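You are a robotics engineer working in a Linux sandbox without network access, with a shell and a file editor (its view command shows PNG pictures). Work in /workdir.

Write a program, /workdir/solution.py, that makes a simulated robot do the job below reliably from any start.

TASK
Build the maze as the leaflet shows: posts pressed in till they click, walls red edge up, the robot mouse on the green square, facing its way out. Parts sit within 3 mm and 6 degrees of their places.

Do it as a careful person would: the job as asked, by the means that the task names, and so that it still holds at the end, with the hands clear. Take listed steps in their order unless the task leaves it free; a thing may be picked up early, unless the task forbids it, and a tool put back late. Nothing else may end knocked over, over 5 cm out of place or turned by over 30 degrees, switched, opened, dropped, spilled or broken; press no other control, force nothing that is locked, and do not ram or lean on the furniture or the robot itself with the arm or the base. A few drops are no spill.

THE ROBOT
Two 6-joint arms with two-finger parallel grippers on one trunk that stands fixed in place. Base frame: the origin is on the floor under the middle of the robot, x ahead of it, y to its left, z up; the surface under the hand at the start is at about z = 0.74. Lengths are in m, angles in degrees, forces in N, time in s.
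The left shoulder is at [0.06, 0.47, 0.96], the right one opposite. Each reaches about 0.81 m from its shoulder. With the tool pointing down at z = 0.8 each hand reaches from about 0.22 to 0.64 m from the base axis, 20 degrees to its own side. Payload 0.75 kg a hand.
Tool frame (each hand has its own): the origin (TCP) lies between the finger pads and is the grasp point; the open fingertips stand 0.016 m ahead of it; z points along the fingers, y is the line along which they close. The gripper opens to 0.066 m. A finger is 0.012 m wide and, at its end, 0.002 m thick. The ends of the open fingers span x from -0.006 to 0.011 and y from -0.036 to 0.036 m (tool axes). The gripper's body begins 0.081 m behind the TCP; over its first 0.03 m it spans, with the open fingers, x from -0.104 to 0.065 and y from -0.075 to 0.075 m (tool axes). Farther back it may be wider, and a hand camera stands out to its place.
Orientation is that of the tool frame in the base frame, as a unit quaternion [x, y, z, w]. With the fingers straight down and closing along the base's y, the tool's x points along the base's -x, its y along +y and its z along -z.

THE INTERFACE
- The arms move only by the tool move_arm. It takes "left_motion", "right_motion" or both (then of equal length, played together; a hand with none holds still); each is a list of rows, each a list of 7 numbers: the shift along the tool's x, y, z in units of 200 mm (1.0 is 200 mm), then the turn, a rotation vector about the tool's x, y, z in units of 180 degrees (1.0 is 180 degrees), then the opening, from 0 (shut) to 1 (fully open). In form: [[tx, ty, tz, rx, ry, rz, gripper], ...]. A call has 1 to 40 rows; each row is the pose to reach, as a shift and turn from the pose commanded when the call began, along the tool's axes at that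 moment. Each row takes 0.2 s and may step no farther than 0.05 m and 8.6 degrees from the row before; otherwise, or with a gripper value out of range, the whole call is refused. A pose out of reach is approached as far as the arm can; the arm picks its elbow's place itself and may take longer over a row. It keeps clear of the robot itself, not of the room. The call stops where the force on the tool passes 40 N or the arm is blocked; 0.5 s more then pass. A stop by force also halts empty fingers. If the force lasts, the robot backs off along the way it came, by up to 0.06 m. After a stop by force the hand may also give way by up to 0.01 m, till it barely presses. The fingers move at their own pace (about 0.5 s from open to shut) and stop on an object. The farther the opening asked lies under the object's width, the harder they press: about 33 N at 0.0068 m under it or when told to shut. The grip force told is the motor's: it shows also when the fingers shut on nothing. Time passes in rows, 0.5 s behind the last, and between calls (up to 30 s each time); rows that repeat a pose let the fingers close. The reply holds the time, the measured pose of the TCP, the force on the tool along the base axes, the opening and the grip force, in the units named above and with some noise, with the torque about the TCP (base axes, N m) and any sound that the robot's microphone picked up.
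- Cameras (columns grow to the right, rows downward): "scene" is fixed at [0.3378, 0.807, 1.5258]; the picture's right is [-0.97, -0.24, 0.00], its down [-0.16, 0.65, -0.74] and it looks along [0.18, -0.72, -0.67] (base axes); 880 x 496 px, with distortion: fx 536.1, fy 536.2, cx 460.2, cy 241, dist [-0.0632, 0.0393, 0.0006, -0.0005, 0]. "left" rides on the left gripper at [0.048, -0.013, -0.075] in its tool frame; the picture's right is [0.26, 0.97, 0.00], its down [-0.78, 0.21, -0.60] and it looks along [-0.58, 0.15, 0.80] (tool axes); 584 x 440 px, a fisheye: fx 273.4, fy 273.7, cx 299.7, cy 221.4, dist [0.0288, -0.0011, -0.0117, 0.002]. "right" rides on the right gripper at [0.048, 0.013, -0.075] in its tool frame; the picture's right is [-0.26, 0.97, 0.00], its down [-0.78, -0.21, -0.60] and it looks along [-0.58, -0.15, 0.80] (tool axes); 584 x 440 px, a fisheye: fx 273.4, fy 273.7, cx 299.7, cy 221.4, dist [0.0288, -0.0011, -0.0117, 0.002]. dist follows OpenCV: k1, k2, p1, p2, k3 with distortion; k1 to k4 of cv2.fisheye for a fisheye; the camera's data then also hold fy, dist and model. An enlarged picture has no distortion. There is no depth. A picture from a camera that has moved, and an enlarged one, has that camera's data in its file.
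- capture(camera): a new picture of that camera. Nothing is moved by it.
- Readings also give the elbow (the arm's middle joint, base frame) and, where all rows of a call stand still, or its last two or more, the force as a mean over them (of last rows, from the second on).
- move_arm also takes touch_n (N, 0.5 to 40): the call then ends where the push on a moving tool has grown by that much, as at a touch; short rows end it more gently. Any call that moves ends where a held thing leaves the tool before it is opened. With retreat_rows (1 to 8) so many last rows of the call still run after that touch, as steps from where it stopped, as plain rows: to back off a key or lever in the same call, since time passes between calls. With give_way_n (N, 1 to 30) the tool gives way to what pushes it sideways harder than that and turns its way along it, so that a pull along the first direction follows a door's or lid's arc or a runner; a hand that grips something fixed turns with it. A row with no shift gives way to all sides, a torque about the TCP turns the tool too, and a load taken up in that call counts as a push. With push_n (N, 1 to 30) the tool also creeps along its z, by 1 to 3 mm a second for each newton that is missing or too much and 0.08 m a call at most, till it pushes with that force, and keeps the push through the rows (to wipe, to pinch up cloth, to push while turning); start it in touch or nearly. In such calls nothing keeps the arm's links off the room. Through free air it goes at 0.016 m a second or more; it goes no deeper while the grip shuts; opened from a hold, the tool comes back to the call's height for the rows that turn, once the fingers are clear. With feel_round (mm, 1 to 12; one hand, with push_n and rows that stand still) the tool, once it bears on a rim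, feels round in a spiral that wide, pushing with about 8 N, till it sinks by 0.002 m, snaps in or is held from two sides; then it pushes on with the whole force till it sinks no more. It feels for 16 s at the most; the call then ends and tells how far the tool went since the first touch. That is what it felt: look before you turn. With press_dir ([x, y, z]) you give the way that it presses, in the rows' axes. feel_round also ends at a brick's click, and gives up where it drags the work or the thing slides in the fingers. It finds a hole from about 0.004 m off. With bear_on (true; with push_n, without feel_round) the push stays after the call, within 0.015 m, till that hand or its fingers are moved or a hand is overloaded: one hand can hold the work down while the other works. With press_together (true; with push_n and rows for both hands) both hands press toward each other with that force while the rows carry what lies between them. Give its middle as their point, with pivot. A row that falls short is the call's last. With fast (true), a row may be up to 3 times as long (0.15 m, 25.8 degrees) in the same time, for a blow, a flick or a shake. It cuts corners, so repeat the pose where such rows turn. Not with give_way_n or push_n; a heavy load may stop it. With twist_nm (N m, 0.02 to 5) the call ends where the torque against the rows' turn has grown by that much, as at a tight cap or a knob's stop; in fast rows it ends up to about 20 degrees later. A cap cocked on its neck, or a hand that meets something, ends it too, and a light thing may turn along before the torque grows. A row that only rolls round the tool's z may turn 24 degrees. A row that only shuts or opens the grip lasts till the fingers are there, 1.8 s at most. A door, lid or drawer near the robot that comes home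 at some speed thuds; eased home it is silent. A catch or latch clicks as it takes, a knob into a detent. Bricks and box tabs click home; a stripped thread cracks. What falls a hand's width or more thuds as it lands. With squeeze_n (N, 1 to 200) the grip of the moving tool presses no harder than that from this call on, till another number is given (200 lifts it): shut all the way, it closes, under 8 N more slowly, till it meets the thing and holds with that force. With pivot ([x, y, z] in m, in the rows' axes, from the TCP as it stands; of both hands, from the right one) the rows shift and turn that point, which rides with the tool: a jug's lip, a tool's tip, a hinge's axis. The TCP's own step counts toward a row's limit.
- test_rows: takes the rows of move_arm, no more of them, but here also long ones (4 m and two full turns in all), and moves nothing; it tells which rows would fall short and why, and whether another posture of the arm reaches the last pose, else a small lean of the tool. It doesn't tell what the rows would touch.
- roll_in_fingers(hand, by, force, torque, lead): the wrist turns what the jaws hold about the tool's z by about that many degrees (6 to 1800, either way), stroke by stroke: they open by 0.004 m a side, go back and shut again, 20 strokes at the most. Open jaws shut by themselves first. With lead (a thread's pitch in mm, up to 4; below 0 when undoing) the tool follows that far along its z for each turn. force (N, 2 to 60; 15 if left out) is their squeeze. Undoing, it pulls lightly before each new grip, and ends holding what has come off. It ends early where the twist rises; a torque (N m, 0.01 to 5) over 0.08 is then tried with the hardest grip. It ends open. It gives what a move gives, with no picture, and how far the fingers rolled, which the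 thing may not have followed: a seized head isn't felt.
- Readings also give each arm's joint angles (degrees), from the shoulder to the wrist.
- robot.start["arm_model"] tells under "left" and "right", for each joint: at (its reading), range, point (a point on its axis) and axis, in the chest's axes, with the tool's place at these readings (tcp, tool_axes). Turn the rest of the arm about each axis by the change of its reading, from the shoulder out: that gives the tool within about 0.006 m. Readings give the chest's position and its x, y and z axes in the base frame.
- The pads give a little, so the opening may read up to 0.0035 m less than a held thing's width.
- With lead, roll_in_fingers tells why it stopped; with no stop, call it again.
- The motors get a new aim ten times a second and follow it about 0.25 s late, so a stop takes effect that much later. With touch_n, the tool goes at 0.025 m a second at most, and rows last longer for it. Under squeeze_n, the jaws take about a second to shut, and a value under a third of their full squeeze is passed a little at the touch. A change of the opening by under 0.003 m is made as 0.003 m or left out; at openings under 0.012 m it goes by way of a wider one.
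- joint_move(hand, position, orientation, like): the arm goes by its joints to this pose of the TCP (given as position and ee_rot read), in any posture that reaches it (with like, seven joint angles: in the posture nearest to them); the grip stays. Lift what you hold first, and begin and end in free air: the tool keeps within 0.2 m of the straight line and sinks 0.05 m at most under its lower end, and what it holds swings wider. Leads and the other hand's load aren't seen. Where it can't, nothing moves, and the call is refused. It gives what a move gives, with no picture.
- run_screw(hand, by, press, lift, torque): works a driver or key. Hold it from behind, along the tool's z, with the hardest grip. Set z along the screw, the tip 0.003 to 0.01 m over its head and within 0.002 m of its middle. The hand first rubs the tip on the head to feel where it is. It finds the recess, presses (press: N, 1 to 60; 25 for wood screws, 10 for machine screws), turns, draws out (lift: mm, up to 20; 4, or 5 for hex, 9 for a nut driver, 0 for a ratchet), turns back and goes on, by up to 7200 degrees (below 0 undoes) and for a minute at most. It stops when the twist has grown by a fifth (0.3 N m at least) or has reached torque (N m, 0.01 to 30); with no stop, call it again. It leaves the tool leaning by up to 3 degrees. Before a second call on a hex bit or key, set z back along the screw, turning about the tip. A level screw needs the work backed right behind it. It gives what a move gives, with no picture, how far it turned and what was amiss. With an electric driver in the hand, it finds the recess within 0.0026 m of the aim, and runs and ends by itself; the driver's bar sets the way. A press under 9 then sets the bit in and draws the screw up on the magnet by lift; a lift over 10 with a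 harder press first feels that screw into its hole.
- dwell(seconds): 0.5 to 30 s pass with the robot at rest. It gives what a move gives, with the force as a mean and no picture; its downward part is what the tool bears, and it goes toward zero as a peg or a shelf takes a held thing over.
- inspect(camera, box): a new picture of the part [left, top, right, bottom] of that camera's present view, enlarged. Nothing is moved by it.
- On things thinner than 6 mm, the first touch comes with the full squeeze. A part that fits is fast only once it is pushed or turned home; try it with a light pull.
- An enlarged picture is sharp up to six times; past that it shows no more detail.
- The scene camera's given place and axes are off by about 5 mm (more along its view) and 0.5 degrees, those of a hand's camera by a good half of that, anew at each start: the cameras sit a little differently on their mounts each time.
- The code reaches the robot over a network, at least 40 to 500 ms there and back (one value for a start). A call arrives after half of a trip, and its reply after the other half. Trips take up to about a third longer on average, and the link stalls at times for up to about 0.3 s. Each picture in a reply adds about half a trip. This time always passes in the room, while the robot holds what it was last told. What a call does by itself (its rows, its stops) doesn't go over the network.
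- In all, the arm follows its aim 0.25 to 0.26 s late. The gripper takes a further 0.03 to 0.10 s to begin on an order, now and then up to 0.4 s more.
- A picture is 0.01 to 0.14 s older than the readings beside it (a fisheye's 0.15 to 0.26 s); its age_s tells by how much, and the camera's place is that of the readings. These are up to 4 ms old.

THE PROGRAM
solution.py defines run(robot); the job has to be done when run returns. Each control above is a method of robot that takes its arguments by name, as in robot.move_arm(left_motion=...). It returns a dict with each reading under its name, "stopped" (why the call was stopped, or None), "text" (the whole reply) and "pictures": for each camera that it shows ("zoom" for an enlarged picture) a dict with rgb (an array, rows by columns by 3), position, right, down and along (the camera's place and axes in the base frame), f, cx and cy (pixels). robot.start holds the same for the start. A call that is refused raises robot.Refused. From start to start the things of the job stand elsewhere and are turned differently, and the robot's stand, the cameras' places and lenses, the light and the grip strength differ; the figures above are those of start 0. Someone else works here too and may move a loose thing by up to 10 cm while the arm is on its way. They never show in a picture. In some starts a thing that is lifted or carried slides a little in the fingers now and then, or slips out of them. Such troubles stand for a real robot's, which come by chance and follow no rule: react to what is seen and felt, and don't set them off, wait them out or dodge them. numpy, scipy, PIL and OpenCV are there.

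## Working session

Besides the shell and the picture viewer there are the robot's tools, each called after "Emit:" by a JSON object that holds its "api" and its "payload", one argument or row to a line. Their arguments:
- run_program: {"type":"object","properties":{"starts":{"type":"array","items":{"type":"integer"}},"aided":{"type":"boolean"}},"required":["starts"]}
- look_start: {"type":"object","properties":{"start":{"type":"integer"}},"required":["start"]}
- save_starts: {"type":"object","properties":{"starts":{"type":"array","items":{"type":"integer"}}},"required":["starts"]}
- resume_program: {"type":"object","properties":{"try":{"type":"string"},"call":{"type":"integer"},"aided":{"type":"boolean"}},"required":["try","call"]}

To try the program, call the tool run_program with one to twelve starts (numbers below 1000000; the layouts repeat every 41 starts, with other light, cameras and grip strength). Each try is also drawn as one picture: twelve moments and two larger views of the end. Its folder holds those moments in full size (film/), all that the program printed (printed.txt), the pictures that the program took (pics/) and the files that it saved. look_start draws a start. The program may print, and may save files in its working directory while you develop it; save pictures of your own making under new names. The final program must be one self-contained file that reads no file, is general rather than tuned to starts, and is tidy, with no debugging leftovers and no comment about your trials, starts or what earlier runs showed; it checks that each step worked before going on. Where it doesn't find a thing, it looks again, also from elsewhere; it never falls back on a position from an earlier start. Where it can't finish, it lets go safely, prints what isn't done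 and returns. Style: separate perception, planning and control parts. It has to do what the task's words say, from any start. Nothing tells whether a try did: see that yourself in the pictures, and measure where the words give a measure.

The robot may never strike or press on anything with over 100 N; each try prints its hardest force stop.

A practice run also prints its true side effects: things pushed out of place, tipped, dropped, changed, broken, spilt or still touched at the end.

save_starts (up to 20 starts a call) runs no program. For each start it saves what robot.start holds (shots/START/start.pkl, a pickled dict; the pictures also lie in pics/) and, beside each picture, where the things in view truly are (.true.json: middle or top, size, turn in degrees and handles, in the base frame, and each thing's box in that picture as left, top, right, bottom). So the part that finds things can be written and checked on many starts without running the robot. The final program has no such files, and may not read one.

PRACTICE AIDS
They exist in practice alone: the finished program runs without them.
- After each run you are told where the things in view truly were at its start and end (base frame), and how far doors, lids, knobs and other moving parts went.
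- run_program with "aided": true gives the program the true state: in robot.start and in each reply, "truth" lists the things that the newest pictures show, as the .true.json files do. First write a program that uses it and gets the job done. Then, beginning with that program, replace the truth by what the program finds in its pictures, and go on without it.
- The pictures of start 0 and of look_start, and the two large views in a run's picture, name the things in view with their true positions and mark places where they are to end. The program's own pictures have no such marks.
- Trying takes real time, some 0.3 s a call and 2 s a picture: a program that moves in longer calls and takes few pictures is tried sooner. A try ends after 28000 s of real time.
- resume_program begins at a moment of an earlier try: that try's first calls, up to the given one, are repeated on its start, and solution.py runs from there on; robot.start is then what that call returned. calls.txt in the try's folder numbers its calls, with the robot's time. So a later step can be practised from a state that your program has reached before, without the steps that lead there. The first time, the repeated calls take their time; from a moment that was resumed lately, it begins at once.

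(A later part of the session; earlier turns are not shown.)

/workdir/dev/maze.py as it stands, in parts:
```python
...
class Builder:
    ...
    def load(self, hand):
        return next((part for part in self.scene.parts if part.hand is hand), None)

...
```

```bash
cd /workdir; grep -n "TROUBLE\|== TAKE\|== PUT\|== HAND" runs/059_start11/trace.txt | cut -c1-170 | head -70
```

```text
70:[75 p44] == TAKE post [ -5.31 274.77   0.  ] l lean 40 hd -90 roll 0 J2 46 J4 43 J5 60 [ 0.  0. 30.] skew 0.00 cost 0.34
84:[87 p46] == PUT post relay [-45.    0.    1.5] l lean 40 hd -87 roll 1 J2 58 J4 37 J5 48 cost 6.65
103:[104 p48] == TAKE post [-45.12   0.99   2.4 ] r lean 40 hd 91 roll 0 J2 57 J4 52 J5 48 [ 0.  0. 30.] skew 0.00 cost 0.55
118:[117 p50] == PUT post goal [ 45.  -90.    1.5] r lean 40 hd -3 roll -1 J2 56 J4 -35 J5 42 cost 0.50
143:[138 p52] == TAKE post [-105.18  274.9     0.  ] l lean 45 hd 45 roll 0 J2 37 J4 -61 J5 59 [ 0.  0. 30.] skew 0.00 cost 9.75
157:[150 p54] == PUT post goal [45.   0.   1.5] l lean 45 hd -46 roll -1 J2 63 J4 6 J5 27 cost 3.23
192:[181 p56] == TAKE post [ -5.   325.23   0.  ] l lean 40 hd -89 roll 0 J2 46 J4 42 J5 62 [ 0.  0. 30.] skew 0.00 cost 0.38
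206:[193 p58] == PUT post relay [-45.    0.    1.5] l lean 40 hd -89 roll 0 J2 59 J4 38 J5 50 cost 6.73
224:[209 p60] == TAKE post [-44.83   1.32   2.85] r lean 35 hd 91 roll -0 J2 58 J4 43 J5 51 [ 0.  0. 30.] skew 0.00 cost 0.64
239:[222 p62] == PUT post goal [-45.  -90.    1.5] r lean 34 hd 92 roll 1 J2 48 J4 49 J5 49 cost 0.11
271:[249 p65] == TAKE post [-55.34 274.8    0.  ] l lean 40 hd -90 roll 0 J2 39 J4 48 J5 54 [ 0.  0. 30.] skew 0.00 cost 0.42
286:[262 p67] == PUT post goal [45.  90.   1.5] l lean 39 hd 2 roll 1 J2 60 J4 -43 J5 46 cost 0.99
316:[288 p69] == TAKE post [-55.82 325.74   0.  ] l lean 40 hd -89 roll 0 J2 38 J4 46 J5 57 [ 0.  0. 30.] skew 0.00 cost 0.48
329:[299 p71] == PUT post goal [-45.    0.    1.5] l lean 40 hd -88 roll 1 J2 59 J4 38 J5 49 cost 0.85
359:[325 p73] == TAKE post [-105.47  324.78    0.  ] l lean 20 hd -90 roll 0 J2 28 J4 24 J5 45 [ 0.  0. 30.] skew 0.00 cost 0.21
376:[340 p75] == PUT post goal [-45.   90.    1.5] l lean 19 hd 5 roll 1 J2 52 J4 -22 J5 57 cost 0.05
408:[368 p77] == TAKE wall [ -39.16 -262.11  -12.  ] r lean 15 hd 59 roll 0 J2 35 J4 23 J5 38 [ 0.  0. 31.] skew 0.00 cost 0.03
422:[380 p79] == PUT wall relay [-210.    0.  -12.] r lean 15 hd 76 roll 0 J2 41 J4 15 J5 41 cost 7.55
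433:[389 p81] == TAKE wall [-208.07    2.31  -12.84] l lean 35 hd -105 roll 0 J2 42 J4 44 J5 41 [-16.   0.  31.] skew 0.00 cost 0.45
446:[400 p83] == PUT wall goal [ 45. 135.  10.] l lean 34 hd -89 roll 0 J2 62 J4 31 J5 66 cost 1.94
471:[422 p85] == TAKE wall [-107.92 -314.03  -12.  ] r lean 40 hd 86 roll 0 J2 31 J4 66 J5 48 [-16.   0.  31.] skew 0.00 cost 0.89
484:[433 p87] == PUT wall goal [-45.  45.  10.] r lean 46 hd 90 roll -0 J2 58 J4 58 J5 46 cost 1.24
507:[453 p89] == TAKE wall [  21.57 -279.77  -12.  ] r lean 15 hd 107 roll 0 J2 52 J4 24 J5 67 [ 0.  0. 31.] skew 0.00 cost 0.20
519:[463 p91] == PUT wall relay [-210.    0.  -12.] r lean 15 hd 86 roll -1 J2 42 J4 19 J5 43 cost 5.03
530:[472 p93] == TAKE wall [-208.66    3.4   -12.71] l lean 15 hd -88 roll 0 J2 44 J4 6 J5 48 [ 0.  0. 31.] skew 0.00 cost 0.01
546:[486 p95] == PUT wall goal [-90.  90.   0.] l lean 15 hd 5 roll 1 J2 47 J4 -19 J5 57 cost 0.02
569:[506 p97] == TAKE wall [-208.07 -237.36  -12.  ] r lean 50 hd 120 roll 0 J2 37 J4 58 J5 66 [-31.   0.  31.] skew 0.00 cost 2.08
582:[517 p99] == PUT wall goal [90.    0.42 31.01] r lean 57 hd 7 roll 4 J2 64 J4 -53 J5 38 cost 4.72
603:[538 p103] TROUBLE the wall is not where it was put
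613:[545 p105] == TAKE wall [108.88   0.57  24.29] r lean 44 hd 20 roll 20 J2 65 J4 -28 J5 30 [-31.   0.  31.] skew 20.00 cost 8.35
627:[556 p107] == PUT wall relay [-210.    0.  -12.] r lean 5 hd 90 roll 0 J2 42 J4 11 J5 53 cost 14.29
649:[570 p114] TROUBLE the wall does not go in
653:[574 p114] == PUT wall relay [-210.    0.  -12.] r lean 5 hd 90 roll 0 J2 42 J4 11 J5 53 cost 15.29
675:[588 p121] TROUBLE the wall does not go in
679:[592 p121] == PUT wall relay [-210.    0.  -12.] r lean 5 hd 105 roll 0 J2 44 J4 12 J5 56 cost 15.93
701:[606 p128] TROUBLE the wall does not go in
705:[610 p128] == PUT wall relay [-210.    0.  -12.] r lean 5 hd 75 roll 0 J2 41 J4 10 J5 52 cost 16.14
727:[624 p135] TROUBLE the wall does not go in
731:[628 p135] == PUT wall relay [-210.    0.  -12.] r lean 5 hd 105 roll 0 J2 44 J4 12 J5 56 cost 16.93
753:[642 p142] TROUBLE the wall does not go in
757:[646 p142] == PUT wall relay [-210.    0.  -12.] r lean 5 hd 75 roll 0 J2 41 J4 10 J5 52 cost 17.14
779:[660 p149] TROUBLE the wall does not go in
783:[664 p149] == PUT wall relay [-210.    0.  -12.] r lean 5 hd 90 roll 0 J2 42 J4 11 J5 53 cost 18.29
805:[678 p156] TROUBLE the wall does not go in
809:[682 p156] == PUT wall relay [-210.    0.  -12.] r lean 5 hd 45 roll 0 J2 41 J4 6 J5 52 cost 19.29
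831:[696 p163] TROUBLE the wall does not go in
835:[700 p163] == PUT wall relay [-210.    0.  -12.] r lean 5 hd 60 roll 0 J2 41 J4 8 J5 51 cost 19.29
857:[714 p170] TROUBLE the wall does not go in
861:[718 p170] == PUT wall relay [-210.    0.  -12.] r lean 5 hd 30 roll 0 J2 42 J4 5 J5 53 cost 19.30
879:[730 p175] TROUBLE the right arm was held up: stopped in row 3 (right hand): the held thing left the tool; the commanded pose is now the measured one
888:[739 p177] == TAKE wall [-135.09   52.     -0.11] r lean 45 hd 90 roll 0 J2 46 J4 72 J5 34 [-31.   0.  31.] skew 0.00 cost 1.56
904:[753 p178] TROUBLE the right arm was held up: stopped in row 3 (right hand): the force on the tool passed its limit at 40 N (the readings are from after the stop); th
913:[758 p178] == PUT wall goal [90.    1.04 31.09] r lean 45 hd 10 roll 10 J2 65 J4 -30 J5 43 cost 7.45
917:[760 p178] TROUBLE the right arm was held up: stopped in row 3 (right hand): the force on the tool passed its limit at 40 N (the readings are from after the stop); th
```

```bash
cd /workdir; sed -n 138,192p runs/059_start11/trace.txt | cut -c1-200; echo ......; sed -n 569,650p runs/059_start11/trace.txt | cut -c1-200
```

```text
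[134 p52]  touch [ 0.14  1.13 -1.9 ] [-13.9  -7.3   2.9]
[135 p52]  push 6 [ 0.47 -0.07 -3.32] [-0.3 -0.6  8.9] False
[136 p52] TEXT move_arm None ['heard: snap']
[136 p52]  push 11 [ 0.26  0.62 -4.62] [ 3.3  2.4 12.9] True
[138 p52] CHECKPOINT built 138
[138 p52] == TAKE post [-105.18  274.9     0.  ] l lean 45 hd 45 roll 0 J2 37 J4 -61 J5 59 [ 0.  0. 30.] skew 0.00 cost 9.75
[138 p52]   way right 0.00 0 4.00 10
[139 p52]   way left 0.00 0 2.00 11
[141 p53] locate post 172 177 [-105.8   275.67    0.13] moved [-0.62  0.77  0.13  0.23 -0.19  0.29] TRUE d [ 0.9 -0.6  0.4] dyaw -0.2 tilt 0/0.3
[141 p53]    from [-7.16 -0.3  30.15]
[142 p53]    down 13.57 [-1.53 -1.12 14.94]
[143 p53]    down 5.29 [-1.04 -1.27  5.3 ]
[144 p53]    down 1.14 [ 0.79 -1.6   0.44]
[145 p53]    down 0.00 [ 1.34 -0.87 -0.17]
[146 p53] clasp 18.30 19.80 [-5.57  4.28  3.77] [ 0.32 -0.07 -0.21]
[147 p53]    draw [-0.07  0.06  4.91] [-0.7 -0.9 -4.6]
[148 p53]    draw [-0.84  0.02 11.69] [ 5.2 -5.8 -5.5]
[150 p54] examine 163 191 slip [ 0.11  1.35 -0.61 -0.73 -0.29  0.23] board 0 0 [-0.  0. -0.] at [-106.85  275.44   45.8 ] TRUE d [ 0.7 -0.2 -0.3] dyaw -0.3 tilt 1/1.1
[150 p54] CHECKPOINT taken 150
[150 p54] == PUT post goal [45.   0.   1.5] l lean 45 hd -46 roll -1 J2 63 J4 6 J5 27 cost 3.23
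[150 p54]   way left 130.00 0 2.00 14
[152 p55] examine 152 191 slip [-0.    0.02  0.14 -0.04  0.02 -0.02] board 113 125 [-0.06 -0.61  0.8 ] at [38.71  2.43 27.78] TRUE d [ 0.4 -0.5 -0.3] dyaw 0.1 tilt 0/0.4
[152 p55]  twist [0.16 0.34 0.12]
[152 p55]    from [-3.3  -2.24 17.78]
[153 p55]    down 7.39 [-2.32 -2.12  6.88]
[154 p55]    down 2.19 [-1.21 -1.59  1.86]
[155 p55]    down 0.00 [-0.06 -1.68 -0.62]
[156 p55]    fix [ 0.12 -1.56 -0.63]
[157 p55]    fix [ 0.25 -1.41 -0.52]
[158 p55]    fix [ 0.26 -1.27 -0.52]
[159 p55]    feel [-2.  0.] [-0.42 -1.2   0.26] [-14.98  -0.21   3.4 ]
[160 p55]    feel [0.08 0.  ] [ 0.39 -0.19 -1.05] [-15.04  -1.06   2.3 ]
[161 p55]    feel [ 0.39 -0.19] [-0.04  0.2  -2.57] [-14.69  -2.08   4.1 ]
[162 p55]    feel [-0.04  0.2 ] [ 0.06  0.16 -4.07] [-13.72  -1.37   3.5 ]
[163 p55]    sink [45.25  0.24  1.03] [-9.1  6.1  4. ]
[164 p55]    sink [45.35  0.24  1.02] [-8.   6.4  4. ]
[165 p55] release
[166 p55]    draw [-3.9   0.33  8.96] [ 8.1 -5.9 -5.3]
[168 p56] check post 165 177 [44.77  0.43  1.64] moved [-0.23  0.43  1.64 -0.03 -0.02 -0.4 ] TRUE d [ 0.2 -0.4 -0.1] dyaw 0.4 tilt 0/0.0
[168 p56]   way left 0.00 0 4.00 11
[169 p56]   way right 0.00 0 2.00 11
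[170 p56]    from [-4.82 -2.38 16.27]
[171 p56]    down 6.64 [-3.2  -0.02  6.41]
[172 p56]    down 1.82 [-0.41  0.49  1.44]
[173 p56]    down 0.00 [-0.04  1.11  0.73]
[174 p56]    fix [0.01 1.06 0.62]
[175 p56]    fix [ 0.36  1.12 -0.39]
[176 p56]    fix [ 0.43  1.08 -0.4 ]
[177 p56]    sink [44.21  1.64 -0.3 ] [-14.6 -12.4   3.8]
[177 p56]  touch [-0.55  1.18 -1.8 ] [-14.6 -12.4   3.8]
[178 p56]  push 6 [-0.84  2.55 -2.75] [-4.3 -3.3  9.1] False
[179 p56] TEXT move_arm None ['heard: snap']
[179 p56]  push 11 [-0.88  1.62 -3.98] [ 7.1  6.7 12.2] True
[181 p56] CHECKPOINT built 181
[181 p56] == TAKE post [ -5.   325.23   0.  ] l lean 40 hd -89 roll 0 J2 46 J4 42 J5 62 [ 0.  0. 30.] skew 0.00 cost 0.38
......
[506 p97] == TAKE wall [-208.07 -237.36  -12.  ] r lean 50 hd 120 roll 0 J2 37 J4 58 J5 66 [-31.   0.  31.] skew 0.00 cost 2.08
[506 p97]   way left 0.00 0 4.00 9
[507 p97]   way right 0.00 0 2.00 12
[509 p98] locate wall 84 86 [-208.49 -236.62  -13.12] moved [-0.43  0.74 -1.12 -0.02  0.13 -0.18] TRUE d [ 1.4 -1.4  1.1] dyaw 0.2 tilt 0/0.1
[509 p98]    from [-8.69 -1.12 30.17]
[510 p98]    down 13.59 [-1.48 -0.83 14.08]
[511 p98]    down 5.29 [-0.63 -0.18  5.58]
[512 p98]    down 1.15 [-0.18  0.19  0.86]
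[513 p98]    down 0.00 [-0.14  0.23  0.5 ]
[514 p98] clasp 10.90 12.00 [-4.53 -1.02  4.25] [ 0.57  0.88 -0.06]
[515 p98]    draw [-0.8  -0.11  8.66] [ 0.7  0.5 -6.1]
[517 p99] examine 73 95 slip [ 7.87 -3.29  0.91  3.59  6.28  2.29] board 44 55 [0.33 0.2  0.53] at [-205.45 -238.68   22.8 ] TRUE d [-2.7 -1.2  6.3] dyaw 5.2 tilt 1/5.9
[517 p99] CHECKPOINT taken 517
[517 p99] == PUT wall goal [90.    0.42 31.01] r lean 57 hd 7 roll 4 J2 64 J4 -53 J5 38 cost 4.72
[517 p99]   way right 160.00 0 2.00 22
[520 p100] examine 83 94 slip [-1.98 -0.44  0.3  -0.34  0.85  0.89] board 215 232 [-0.38 -0.79  0.76] at [87.9  -8.98 56.91] TRUE d [-2.2  2.7  5.2] dyaw 3.9 tilt 7/4.9
[520 p100]  twist [-0.85 -0.92  0.91]
[520 p100]    from [-4.09 -5.57 15.93]
[521 p100]    down 6.47 [-2.37  0.83  6.15]
[522 p100]    down 1.73 [-0.7   1.64  1.36]
[523 p100]    down 0.00 [-0.37  1.78  1.23]
[524 p100]    fix [0.24 1.9  1.08]
[525 p100]    fix [0.84 1.26 0.06]
[526 p100]    fix [1.29 1.49 0.12]
[527 p100]    feel [-2.  0.] [-1.13  1.55 -1.28] [-17.66  -1.83   3.6 ]
[528 p100]    feel [-1.13  1.55] [-0.51  1.17 -2.15] [-17.23  -2.42   3.6 ]
[529 p100]    feel [-0.51  1.17] [-0.61  0.46 -4.91] [-15.43  -3.21   4.6 ]
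[530 p100]    sink [89.54 -0.13  0.19] [-11.6 -11.5   4.7]
[531 p100] release
[532 p100]    draw [-0.41 -2.21  9.46] [-6.2 -8.3 -1.2]
[534 p101] check wall 34 64 [90.14  0.81  0.49] moved [ 0.14  0.81  0.49  0.09 -0.06  0.65] TRUE d [ 5.9  0.2 19.5] dyaw 0.4 tilt 39/0.1
[534 p101]   way right 0.00 0 4.00 4
[536 p102]   way right 0.00 0 4.00 8
[538 p103] scrutinise wall 2 82 193 sure 0.69 [79.95 -1.23 12.33] False TRUE d [17.   1.5  7.7] dyaw -5.6 tilt 39/3.6
[538 p103] TROUBLE the wall is not where it was put
[539 p103] CHECKPOINT recovered 539
[539 p103]   way right 0.00 0 4.00 9
[540 p103]   way left 0.00 0 4.00 9
[542 p104] survey [90.  0.] True
[542 p104]   recheck wall 0 0
[542 p104]   recheck wall 0 0
[542 p104]   way left 0.00 0 4.00 9
[543 p104]   way right 0.00 0 4.00 9
[545 p105] scrutinise wall 2 162 183 sure 1.52 [108.88   0.57  24.29] True TRUE d [-0.4  0.4  0.1] dyaw 0.5 tilt 39/38.6
[545 p105] == TAKE wall [108.88   0.57  24.29] r lean 44 hd 20 roll 20 J2 65 J4 -28 J5 30 [-31.   0.  31.] skew 20.00 cost 8.35
[545 p105]   way right 0.00 0 4.00 8
[547 p106] locate wall 61 69 [107.47   0.49  24.13] moved [-1.41 -0.08 -0.16  0.14  0.04  0.13] TRUE d [1.  0.6 0.2] dyaw 0.5 tilt 39/38.5
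[547 p106]    from [-13.11  -0.25  77.42]
[548 p106]    down 37.21 [-7.47  1.52 38.13]
[549 p106]    down 17.11 [-3.92  2.55 16.58]
[550 p106]    down 7.05 [-2.33  2.63  5.86]
[551 p106]    down 2.03 [0.2  1.35 2.65]
[552 p106]    down 0.00 [0.8  0.84 0.52]
[553 p106] clasp 13.00 12.00 [-8.46 -7.03  3.14] [0.4  0.27 0.41]
[554 p106]    draw [-1.36  0.05  0.83] [ -2.5  -5.5 -10.3]
[555 p106] TEXT move_arm None ['heard: pop']
[556 p107] examine 29 70 slip [-13.2    1.2  -42.75  -0.17 -22.7   -3.73] board 125 152 [-0.19 -0.01  1.17] at [107.62   2.    61.92] TRUE d [-19.5 -25.7 -61.9] dyaw -32.3 tilt 100/41.4
[556 p107] CHECKPOINT taken 556
[556 p107] == PUT wall relay [-210.    0.  -12.] r lean 5 hd 90 roll 0 J2 42 J4 11 J5 53 cost 14.29
[556 p107]   way right 130.00 0 2.00 11
[558 p108] examine 30 99 slip [-5.89 -3.24  0.18  5.33  6.44 -1.1 ] board 1 1 [0.15 0.   0.16] at [-213.43   -7.27    2.97] TRUE d [123.5  97.2  -3. ] dyaw -89.8 tilt 0/0.2
[558 p108]  twist [0.08 0.13 0.21]
[558 p108]   way right 0.00 0 2.00 1
[560 p109] examine 31 100 slip [-5.77 -2.94 -2.37  5.01  7.21 -0.86] board 1 1 [ 0.09 -0.    0.1 ] at [-212.99   -6.49    3.55] TRUE d [123.   96.5  -3.6] dyaw -89.8 tilt 0/0.2
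[560 p109]  twist [0.03 0.15 0.2 ]
[560 p109]   way right 0.00 0 2.00 1
[562 p110] examine 31 100 slip [-4.77 -2.73 -5.41  5.34 -7.62 -1.6 ] board 0 0 [0. 0. 0.] at [-214.77   -7.74    0.63] TRUE d [124.7  97.7  -0.6] dyaw -89.7 tilt 0/0.2
[562 p110]  twist [ 0.11 -0.16  0.33]
[562 p110]   way right 0.00 0 2.00 1
[564 p111] examine 32 99 slip [-6.9  -3.27  0.33  5.31  5.61 -1.1 ] board 0 0 [0. 0. 0.] at [-213.39   -7.24    1.66] TRUE d [123.4  97.2  -1.7] dyaw -89.9 tilt 0/0.2
[564 p111]  twist [0.24 0.03 0.11]
[564 p111]   way right 0.00 0 2.00 1
[566 p112] examine 32 99 slip [-6.3  -3.29  0.19  5.32  6.27 -1.05] board 0 0 [ 0. -0.  0.] at [-213.72   -7.8     1.34] TRUE d [123.7  97.7  -1.3] dyaw -89.8 tilt 0/0.3
[566 p112]  twist [0.26 0.02 0.16]
[566 p112]   way right 0.00 0 2.00 1
[568 p113] examine 31 99 slip [-3.71 -3.05 -2.32  5.21  9.09 -0.86] board 0 0 [ 0.  0. -0.] at [-212.97   -6.89    2.11] TRUE d [123.   96.8  -2.1] dyaw -89.8 tilt 0/0.2
[568 p113]  twist [0.2  0.07 0.19]
[568 p113]   way right 0.00 0 2.00 1
[570 p114] examine 30 100 slip [-4.72 -3.05 -2.29  5.16  7.84 -0.93] board 0 0 [ 0. -0.  0.] at [-212.44   -6.97    2.34] TRUE d [122.5  96.9  -2.3] dyaw -89.7 tilt 0/0.4
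[570 p114]  twist [0.28 0.21 0.32]
[570 p114] TROUBLE the wall does not go in
[572 p114]    draw [-2.57  0.01  3.11] [-3.  -2.4 -3.1]
```

```bash
cd /workdir; ls shots | wc -l; python3 - <<'E'
import pickle,glob,numpy as np
np.set_printoptions(precision=2,suppress=True)
for d in sorted(glob.glob('shots/*'),key=lambda s:int(s.split('/')[1]))[:24]:
    s=pickle.load(open(d+'/start.pkl','rb'))
    p=s['pictures']['scene']
    print(d,np.array(p['position']),np.array(p['along']),round(p['f']),p['rgb'].shape)
E
grep -h "clasp" runs/05[1-9]_*/trace.txt | awk '{print $5, int($4*2)/2}' | sort -n | uniq -c
```

```text
60
shots/0 [0.34 0.81 1.53] [ 0.18 -0.72 -0.67] 536 (496, 880, 3)
shots/1 [0.2  0.57 1.66] [ 0.24 -0.57 -0.78] 550 (496, 880, 3)
shots/2 [-0.01  0.94  2.27] [ 0.27 -0.55 -0.79] 644 (496, 880, 3)
shots/3 [-0.09  0.97  2.18] [ 0.33 -0.57 -0.75] 644 (496, 880, 3)
shots/4 [-0.4   1.15  1.97] [ 0.45 -0.65 -0.61] 644 (496, 880, 3)
shots/5 [0.01 0.94 2.24] [ 0.24 -0.56 -0.79] 644 (496, 880, 3)
shots/6 [0.11 0.51 1.68] [ 0.33 -0.52 -0.79] 599 (496, 880, 3)
shots/7 [0.2  0.69 1.42] [ 0.37 -0.7  -0.61] 562 (496, 880, 3)
shots/8 [0.16 0.5  1.64] [ 0.28 -0.53 -0.8 ] 528 (496, 880, 3)
shots/9 [-0.13  0.84  1.7 ] [ 0.44 -0.64 -0.63] 644 (496, 880, 3)
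shots/10 [0.04 0.79 1.84] [ 0.31 -0.61 -0.73] 644 (496, 880, 3)
shots/11 [ 0.22 -0.48  1.7 ] [ 0.26  0.48 -0.84] 525 (496, 880, 3)
shots/12 [ 0.13 -0.44  1.63] [ 0.37  0.47 -0.8 ] 525 (496, 880, 3)
shots/13 [-0.41  1.49  2.24] [ 0.39 -0.69 -0.61] 644 (496, 880, 3)
shots/14 [-0.72  1.26  2.22] [ 0.54 -0.58 -0.61] 644 (496, 880, 3)
shots/15 [0.17 0.71 1.41] [ 0.41 -0.7  -0.58] 589 (496, 880, 3)
shots/16 [0.16 0.52 1.67] [ 0.3  -0.51 -0.81] 550 (496, 880, 3)
shots/17 [-0.06  1.05  2.12] [ 0.3  -0.62 -0.72] 644 (496, 880, 3)
shots/18 [0.16 0.77 1.91] [ 0.23 -0.58 -0.78] 644 (496, 880, 3)
shots/19 [-0.2   1.03  2.02] [ 0.4  -0.62 -0.68] 644 (496, 880, 3)
shots/41 [0.24 0.87 1.4 ] [ 0.27 -0.79 -0.56] 603 (496, 880, 3)
shots/42 [-0.06  0.57  2.  ] [ 0.37 -0.45 -0.81] 644 (496, 880, 3)
shots/43 [-0.4   0.93  2.08] [ 0.49 -0.54 -0.68] 644 (496, 880, 3)
shots/44 [-0.07  0.75  1.65] [ 0.42 -0.52 -0.74] 474 (496, 880, 3)
      1 12.00 0
    124 12.00 10.5
     37 12.00 11
      1 12.00 12
      1 12.00 13
      1 12.00 13.5
      1 12.00 15
     19 14.00 12.5
    125 14.00 13
     25 19.80 18
      9 19.80 18.5
     12 20.00 18
     22 20.00 18.5
      7 20.00 19
      8 24.00 22
      9 24.00 22.5
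      1 30.00 29
      2 30.00 30
      9 40.00 38.5
      2 40.00 39
      1 40.00 39.5
      1 41.00 40.5
```

```bash
cd /workdir; cat src/20_vision.py; cat dev/hooks.py
```

```text
# ----------------------------------------------------------------------------
# Perception
# ----------------------------------------------------------------------------

class Lens:
    """Projection of a camera: pinhole, with radial distortion, or fisheye."""

    def __init__(self, picture):
        self.focal = np.array([picture["f"], picture.get("fy", picture["f"])])
        self.centre = np.array([picture["cx"], picture["cy"]])
        self.model = picture.get("model")
        self.dist = picture.get("dist")

    def project(self, points):
        k = self.dist
        if self.model == "fisheye":
            r = np.hypot(points[:, 0], points[:, 1]) + 1e-12
            t = np.arctan2(r, points[:, 2])
            bent = t * np.polyval([k[3], k[2], k[1], k[0], 1], np.minimum(t * t, 2.0))
            return self.centre + self.focal * points[:, :2] * (bent / r)[:, None]
        xy = points[:, :2] / np.maximum(points[:, 2:], 1e-4)
        if self.model:
            xy = xy * np.polyval([k[4], k[1], k[0], 1], np.minimum((xy ** 2).sum(1), 1.5))[:, None]
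        return self.centre + self.focal * xy


class View:
    """A picture together with the pose of the camera that took it.

    Blinds are solids that ride with the camera, given in its frame.
    """

    def __init__(self, picture):
        self.lens = Lens(picture)
        self.image = picture["rgb"].astype(np.float32)
        axes = orthonormal([picture["right"], picture["down"], picture["along"]])
        self.told = pose(picture["position"], axes)
        self.pose = self.told
        self.blinds = []

    def pixels(self, points):
        """Where the points lie in the picture, and whether they are in it."""
        local = apply(inv(self.pose), points)
        uv = self.lens.project(local)
        size = np.array(self.image.shape[1::-1])
        inside = (local[:, 2] > 0.01) & (uv > 3).all(1) & (uv < size - 4).all(1)
        if self.lens.model == "fisheye":
            inside &= np.linalg.norm(uv - self.lens.centre, axis=1) < 1.03 * self.lens.focal[0]
        return uv, inside

    def covered(self, points, solids):
        """Which points are hidden by the solids or the blinds."""
        return hidden(points, self.pose[:3, 3], solids + placed(self.pose, self.blinds))

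    def sample(self, uv):
        """Colours at a two-dimensional array of pixel positions."""
        uv = np.clip(uv, -10, 5000).astype(np.float32)
        return cv2.remap(self.image, uv[..., 0], uv[..., 1], cv2.INTER_LINEAR, borderMode=cv2.BORDER_REPLICATE)

    def plan(self, centre, half, step):
        """The picture laid on a level square: its colours and their points."""
        offsets = np.arange(-half, half, step)
        points = np.stack(np.meshgrid(offsets, offsets, [0.0], indexing="ij"), -1)[:, :, 0] + centre
        uv, inside = self.pixels(points.reshape(-1, 3))
        inside = inside.reshape(points.shape[:2])
        return self.sample(uv.reshape(*inside.shape, 2)) * inside[..., None], points


def tint(rgb, colour):
    """How much of the colour each pixel has, from 0 to 1, even under glare."""
    r, g, b = np.moveaxis(rgb, -1, 0)
    excess = {RED: r - g - np.maximum(g - b, 0), GREEN: g - np.maximum(r, b),
              BLUE: b - np.maximum(r, g - 20), GOLD: 0.5 * (2 * g - r - b)}[colour]
    return np.tanh(np.maximum(excess, 0) / 60)


def hidden(points, eye, solids):
    """Which points lie behind one of the solids, seen from the eye."""
    result = np.zeros(len(points), bool)
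    length = np.linalg.norm(eye - points, axis=1)
    for solid in solids:
        near = solid.heights(points) + 0.05 * MM
        rate = solid.heights(eye) + 0.05 * MM - near
        crossing = -near / np.where(np.abs(rate) < 1e-12, 1e-12, rate)
        enter = np.where(rate < 0, crossing, 0).max(1)
        leave = np.where(rate >= 0, crossing, 1).min(1)
        result |= (leave - np.maximum(enter, 0)) * length > 0.2 * MM
    return result


def find_edges(view, edges, solids, reach):
    """Search across each visible edge sample for the step of its colour.

    Returns the samples' indices, the places and normals of the steps found,
    and how many samples were in sight.
    """
    uv, usable = view.pixels(edges[:, :3])
    index = np.flatnonzero(usable)
    index = index[~view.covered(edges[index, :3], solids)]
    if not len(index):
        return index, np.zeros((0, 2)), np.zeros((0, 2)), 0
    e, uv = edges[index], uv[index]
    along = unit(view.pixels(e[:, :3] + 1e-4 * e[:, 3:6])[0] - uv)
    inward = view.pixels(e[:, :3] + 1e-4 * e[:, 6:9])[0] - uv
    normal = along[:, ::-1] * [-1, 1]
    normal[(normal * inward).sum(1) < 0] *= -1
    steps = np.arange(-reach - 3, reach + 4)
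    across = uv[:, None] + steps[:, None] * normal[:, None]
    profile = sum(view.sample(across + s * along[:, None]) for s in (-1.2, 0, 1.2)) / 3
    slope = 0.7 * (profile[:, 3:-1] - profile[:, 1:-3]) + 0.3 * (profile[:, 4:] - profile[:, :-4])
    slope = np.where(e[:, 9:].any(1)[:, None], np.einsum("nkc,nc->nk", slope, e[:, 9:]), np.linalg.norm(slope, axis=2))
    before, here, after = slope[:, :-2], slope[:, 1:-1], slope[:, 2:]
    steps = steps[3:-3]
    score = here * ((here >= before) & (here > after)) * (1 - 0.5 * (steps / reach) ** 2)
    n, j = np.arange(len(e)), score.argmax(1)
    a, b, c = before[n, j], here[n, j], after[n, j]
    found = (score[n, j] > 0) & (b > 14)
    offset = steps[j] + 0.5 * (a - c) / np.minimum(a - 2 * b + c, -1e-6)
    return index[found], (uv + offset[:, None] * normal)[found], normal[found], len(e)


def edge_equations(view, points, places, normals, pivot):
    """Pixel misfits, and their change as the points shift and turn about pivot."""
    uv = view.pixels(points)[0]
    slope = np.stack([((view.pixels(points + 1e-5 * d)[0] - uv) * normals).sum(1) for d in np.eye(3)], 1) / 1e-5
    return ((uv - places) * normals).sum(1), np.hstack([slope, np.cross(points - pivot, slope)])


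class Fit:
    """A pose from edges, with the number of samples that agree and were in sight."""

    def __init__(self, T, agree, seen, information):
        self.pose, self.agree, self.seen, self.information = T, agree, seen, information
        self.share = agree / max(seen, 1)
        self.score = agree * self.share

    def convinces(self, share=0.62, count=35):
        return self.share > share and self.agree >= count


def ranked(fits):
    return sorted(filter(None, fits), key=lambda fit: -fit.score)


def better(*fits):
    return next(iter(ranked(fits)), None)


def fit_edges(views, start, model, spread, reaches):
    """Fit the pose of a thing to its edges in the views.

    model(T, eye) gives the thing's edges in its own frame and the solids that
    may hide them; spread is the doubt about start, as shift and turn.
    """
    T, prior = start, np.diag(1 / np.asarray(spread, float) ** 2)
    for reach in reaches:
        matches, seen = [], 0
        for view in views:
            edges, solids = model(T, view.pose[:3, 3])
            index, places, normals, count = find_edges(view, moved(T, edges), solids, reach)
            matches.append((view, edges[index, :3], places, normals))
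            seen += count
        for step in range(5):
            parts = [edge_equations(view, apply(T, points), places, normals, T[:3, 3])
                     for view, points, places, normals in matches]
            misfit, J = (np.concatenate(column) for column in zip(*parts))
            scale = max(0.9, 0.5 * reach * 0.8 ** step)
            weight = 1 / (scale ** 2 * (1 + (misfit / scale) ** 2) ** 2)
            information = J.T @ (J * weight[:, None])
            T = nudged(T, -np.linalg.solve(information + prior, J.T @ (weight * misfit) + prior @ gap6(T, start)))
    return Fit(T, int((np.abs(misfit) < 1.3).sum()), seen, information)


def register(views, solids, shift, turn, reaches):
    """Fit the pose of the camera that took the views to the board's edges."""
    camera = views[0].pose
    edges = moved(inv(camera), BOARD_EDGES)

    def model(T, eye):
        return edges, placed(T @ inv(camera), solids)

    fit = fit_edges(views, camera, model, [shift] * 3 + [turn] * 3, reaches)
    fit.pose = camera @ inv(fit.pose) @ camera
    return fit


def colour_matches(view, centre, half, step, pattern, yaws):
    """Upright poses near the centre in which a pattern meets its colours, best first.

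    The pattern lists, for each colour, level points that should show it.
    """
    scores, size = 0, int(max(np.linalg.norm(points[:, :2], axis=1).max() for _, points in pattern) / step) + 1
    for colour, points in pattern:
        rgb, plane = view.plan(centre + points[0, 2] * EZ, half, step)
        amount = tint(rgb, colour)
        amount = cv2.GaussianBlur(amount, (0, 0), 1.5) - cv2.GaussianBlur(amount, (0, 0), 9)
        kernels = np.zeros((len(yaws), 2 * size + 1, 2 * size + 1), np.float32)
        for kernel, yaw in zip(kernels, yaws):
            cells = np.round(apply(upright((0, 0, 0), yaw), points)[:, :2] / step).astype(int) + size
            np.add.at(kernel, tuple(cells.T), 1 / len(cells))
        scores = scores + np.array([cv2.filter2D(amount, -1, k, borderType=cv2.BORDER_CONSTANT) for k in kernels])
    best = scores.max(0)
    peaks = np.argwhere((best >= cv2.dilate(best, np.ones((9, 9)))) & (best > 0.06))
    return [upright(np.r_[plane[i, j, :2], centre[2]], yaws[scores[:, i, j].argmax()])
            for i, j in sorted(peaks, key=lambda peak: -best[tuple(peak)])]


def shows(view, pattern, T):
    """How much of its weakest colour a pattern at T shows in the view."""
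    return min(tint(view.sample(view.pixels(apply(T, points))[0][None]), colour).mean() for colour, points in pattern)


def find_board(view, table_height):
    """The fit of the camera to the board, wherever in the view the board lies."""
    camera, fits = view.pose, []
    centre = np.r_[camera[:2, 3], table_height - TABLE]
    for board in colour_matches(view, centre, 0.7, 5 * MM, BOARD_PATTERN, np.arange(0, 360, 4) * DEG)[:4]:
        for view.pose in scattered(inv(board) @ camera, np.repeat([8 * MM, 1 * DEG], 3), 5):
            fit = register([view], RIM_SOLIDS, 0.03, 0.1, (20, 16, 10, 6, 3))
            view.pose = fit.pose
            if fit.convinces(0.6, 300) and shows(view, BOARD_PATTERN, np.eye(4)) > 0.25:
                fits.append(fit)
    return better(*fits)
import pickle, os, time
np.set_printoptions(suppress=True,precision=2,linewidth=200)
_S={'f':None,'n':0,'pic':0,'t':None,'clock':0}
def trace(*a):
    if _S['t'] is None: return
    print(f"[{_S['n']} p{_S['pic']}]",*[f'{x:.2f}' if isinstance(x,float) else x for x in a],file=_S['t'],flush=True)
def keep(name,obj):
    if _S['f']: pickle.dump(('keep',name,obj),_S['f']);_S['f'].flush()
def vdump(v):
    return dict(pic=v.pic,pose=v.pose,blinds=[b.corners for b in v.blinds])
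_vi=View.__init__
def _vi2(s,p): _vi(s,p);s.pic=p.get('n')
View.__init__=_vi2
class Log:
    def __init__(s,robot):
        s.r=robot;s.start=robot.start;s.Refused=robot.Refused;_S['f']=open('log.pkl','wb');_S['t']=open('trace.txt','w');s.put('start',{},robot.start)
    def put(s,name,kw,r):
        d=dict(r)
        for k,v in d.get('pictures',{}).items():
            if name!='start': _S['pic']+=1
            v['n']=_S['pic']
        if 'pictures' in d: d['pictures']={k:{a:b for a,b in v.items() if a!='rgb'} for k,v in d['pictures'].items()}
        pickle.dump((name,kw,d),_S['f']);_S['f'].flush()
        if 'truth' in r: s.truth=r['truth']
        if name!='start':
            ex=[l for l in r.get('text','').split('\n') if not l.startswith(('clock','left_','right_','chest','left joints','right joints')) and 'times; it has' not in l and l.strip()]
            if name in('capture',): ex=[]
            if ex or r.get('stopped'): trace('TEXT',name,r.get('stopped'),ex)
    def __getattr__(s,name):
        def f(**kw):
            slip=False
            if name=='move_arm' and _S.get('slip') is not None:
                key=list(kw)[0];rows=kw[key]
                if rows[0][6]==0 and len(rows)>=4:
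                    k=int(_S['slip']*(len(rows)-1));_S['slip']=None;slip=True
                    rows=(rows+rows[-1:]*3)[:min(k+3,40)];kw={key:[r[:6]+[0.9 if i in(k,k+1) else 0] for i,r in enumerate(rows)]}
            r=getattr(s.r,name)(**kw)
            if slip: r['stopped']='(test) the held thing left the tool'
            _S['n']+=1;s.put(name,kw,r);return r
        return f
def loadlog(d):
    out=[]
    with open(d+'/log.pkl','rb') as f:
        while True:
            try: out.append(pickle.load(f))
            except EOFError: return out
def picfiles(d):
    import glob
    return [None]+[f for f in sorted(glob.glob(d+'/pics/*.png'),key=lambda f:int(f.split('/')[-1].split('_')[0])) if not f.split('/')[-1].startswith('000_')]
def loadview(d,n,T=None,blinds=()):
    import json
    f=picfiles(d)[n];p=json.load(open(f[:-4]+'.json'));p['rgb']=cv2.imread(f)[:,:,::-1].copy();p['n']=n;v=View(p)
    if T is not None: v.pose=T
    v.blinds=[Solid(b) for b in blinds]
    return v
def stash(name,hands,extra=None):
    out={}
    for h in hands:
        d={k:v for k,v in h.__dict__.items() if k not in('robot','reply','chain','model','friction','lens')}
        m=dict(h.model.__dict__);m.pop('chain');m['sightings']=[(q,f.__dict__) for q,f in m['sightings']]
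        out[h.name]=(d,h.chain.__dict__,m,h.friction.__dict__,h.lens.__dict__)
    pickle.dump((out,extra),open(f'/workdir/dev/state_{name}.pkl','wb'));print('stash',name,'at call',_S['n'])
def unstash(name,robot):
    out,extra=pickle.load(open(f'/workdir/dev/state_{name}.pkl','rb'));hs=[]
    def mk(c,d): o=c.__new__(c);o.__dict__.update(d);return o
    for n in('left','right'):
        d,c,m,f,l=out[n];h=mk(Hand,d);h.robot=robot;h.chain=mk(Chain,c);h.friction=mk(Friction,f);h.lens=mk(Lens,l)
        h.model=mk(Calibration,m);h.model.chain=h.chain;h.model.sightings=[(q,mk(Fit,f)) for q,f in m['sightings']];hs.append(h)
    return hs[0],hs[1],extra

def describe(h,T):
    q=h.model.inverse(T[None])[0]/DEG;z=T[:3,2]
    return f"{h.name[0]} lean {np.degrees(np.arctan2(-T[2,0],-T[2,2])):.0f} hd {np.degrees(np.arctan2(z[1],z[0])):.0f} roll {np.degrees(np.arcsin(T[2,1])):.0f} J2 {q[1]:.0f} J4 {q[3]:.0f} J5 {q[4]:.0f}"
_NAMES={'post':'maze post','wall':'maze wall','beacon':'goal beacon','mouse':'robot mouse'}
def true_gap(robot,kind,T):
    c=[t for t in getattr(robot,'__dict__',{}).get('truth',[]) if t['name']==_NAMES[kind.name]]
    if not c: return ''
    m=apply(T,kind.middle)+[0.56,0,0.752];t=min(c,key=lambda t:np.linalg.norm(t['centre']-m))
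    return f"TRUE d {np.round((t['centre']-m)/MM,1)} dyaw {wrap(t['yaw']*DEG+(kind.name=='mouse')*90*DEG-yaw_of(T),2*np.pi/len(kind.twins))/DEG:.1f} tilt {t['tilt']}/{tilt_of(T)/DEG:.1f}"
import io,copyreg
class _P(pickle.Pickler):
    def persistent_id(s,o):
        if isinstance(o,Log): return ('robot',)
        if isinstance(o,Kind): return ('kind',o.name)
        if isinstance(o,type) and globals().get(o.__name__) is o and o.__module__==Log.__module__: return ('class',o.__name__)
def checkpoint(b,tag):
    for h in b.hands: h.reply=None
    n=_S['n']+_S.get('base',0)
    with open(f'state_{n}.pkl','wb') as f: _P(f).dump((n,b))
    trace('CHECKPOINT',tag,n)
def restore(robot,path):
    class U(pickle.Unpickler):
        def persistent_load(s,p):
            if p[0]=='robot': return robot
            if p[0]=='kind': return next(k for k in KINDS if k.name==p[1])
            return globals()[p[1]]
    n,b=U(open(path,'rb')).load();_S['base']=n
    for h in b.hands:
        h.shape=Shape(h.side)
        if not hasattr(h.friction,'offset'): h.friction=Friction(h.chain)
    return b
```

```bash
cd /workdir; cat dev/k1.py; cat dev/k2.py; python3 dev/k1.py runs/059_start11 98 99 100 101
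```

```text
# k1.py DIR pic...  : overlays of kept fits (green = no edge found, magenta = edge found)
exec(open('/workdir/dev/ov.py').read())
d=sys.argv[1];want=list(map(int,sys.argv[2:]));ims=[]
for r in loadlog(d):
    if r[0]=='keep' and r[1] in('held','locate','check') and r[2][0]['pic'] in want:
        v,name,A,B=r[2];kind=next(k for k in KINDS if k.name==name);v=loadview(d,v['pic'],v['pose'],v['blinds'])
        im=img(v,0.9)
        for T,col in((A,(255,120,0)),(B,(0,0,255))):
            e=moved(T,kind.edges(apply(inv(T),v.pose[:3,3])));e=e[~v.covered(e[:,:3],placed(T,kind.solids))];dots(im,v,e[:,:3],col)
        im=cv2.resize(im,(500,500),interpolation=cv2.INTER_AREA);cv2.putText(im,str(r[2][0]['pic']),(5,20),0,0.7,(0,255,255),2);ims.append(im)
save(ims,3)
# refit all kept held/locate fits with the current code; show the ones that change
exec(open('/workdir/dev/ov.py').read())
import time
for d in sys.argv[1:]:
  lg=loadlog(d);st=sorted(glob.glob(d+'/state_*.pkl'))[0];b=restore(None,st);cam=None;n=0;t0=time.time();low=[]
  for r in lg:
    if r[0] in('inspect','capture'): cam=r[1]['camera']
    if r[0]=='keep' and r[1]=='held':
        v,name,A,B=r[2];kind=next(k for k in KINDS if k.name==name);v=loadview(d,v['pic'],v['pose'],v['blinds']);h=b.hands[cam=='right']
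        tool=v.pose@inv(h.model.mount);f=held_part(kind,v,h.model.mount,[inv(tool)@A]);n+=1
        g=gap6(tool@f.pose,B)/[MM,MM,MM,DEG,DEG,DEG];g2=gap6(tool@f.pose,A)/[MM,MM,MM,DEG,DEG,DEG]
        if np.abs(g).max()>2.5 or f.share<0.65: print(d[5:],v.pic if hasattr(v,'pic') else '',name,f.agree,f.seen,'vs old',np.round(g),'vs expected',np.round(g2))
  print(d,n,f'{(time.time()-t0)/n:.2f}s each')
```

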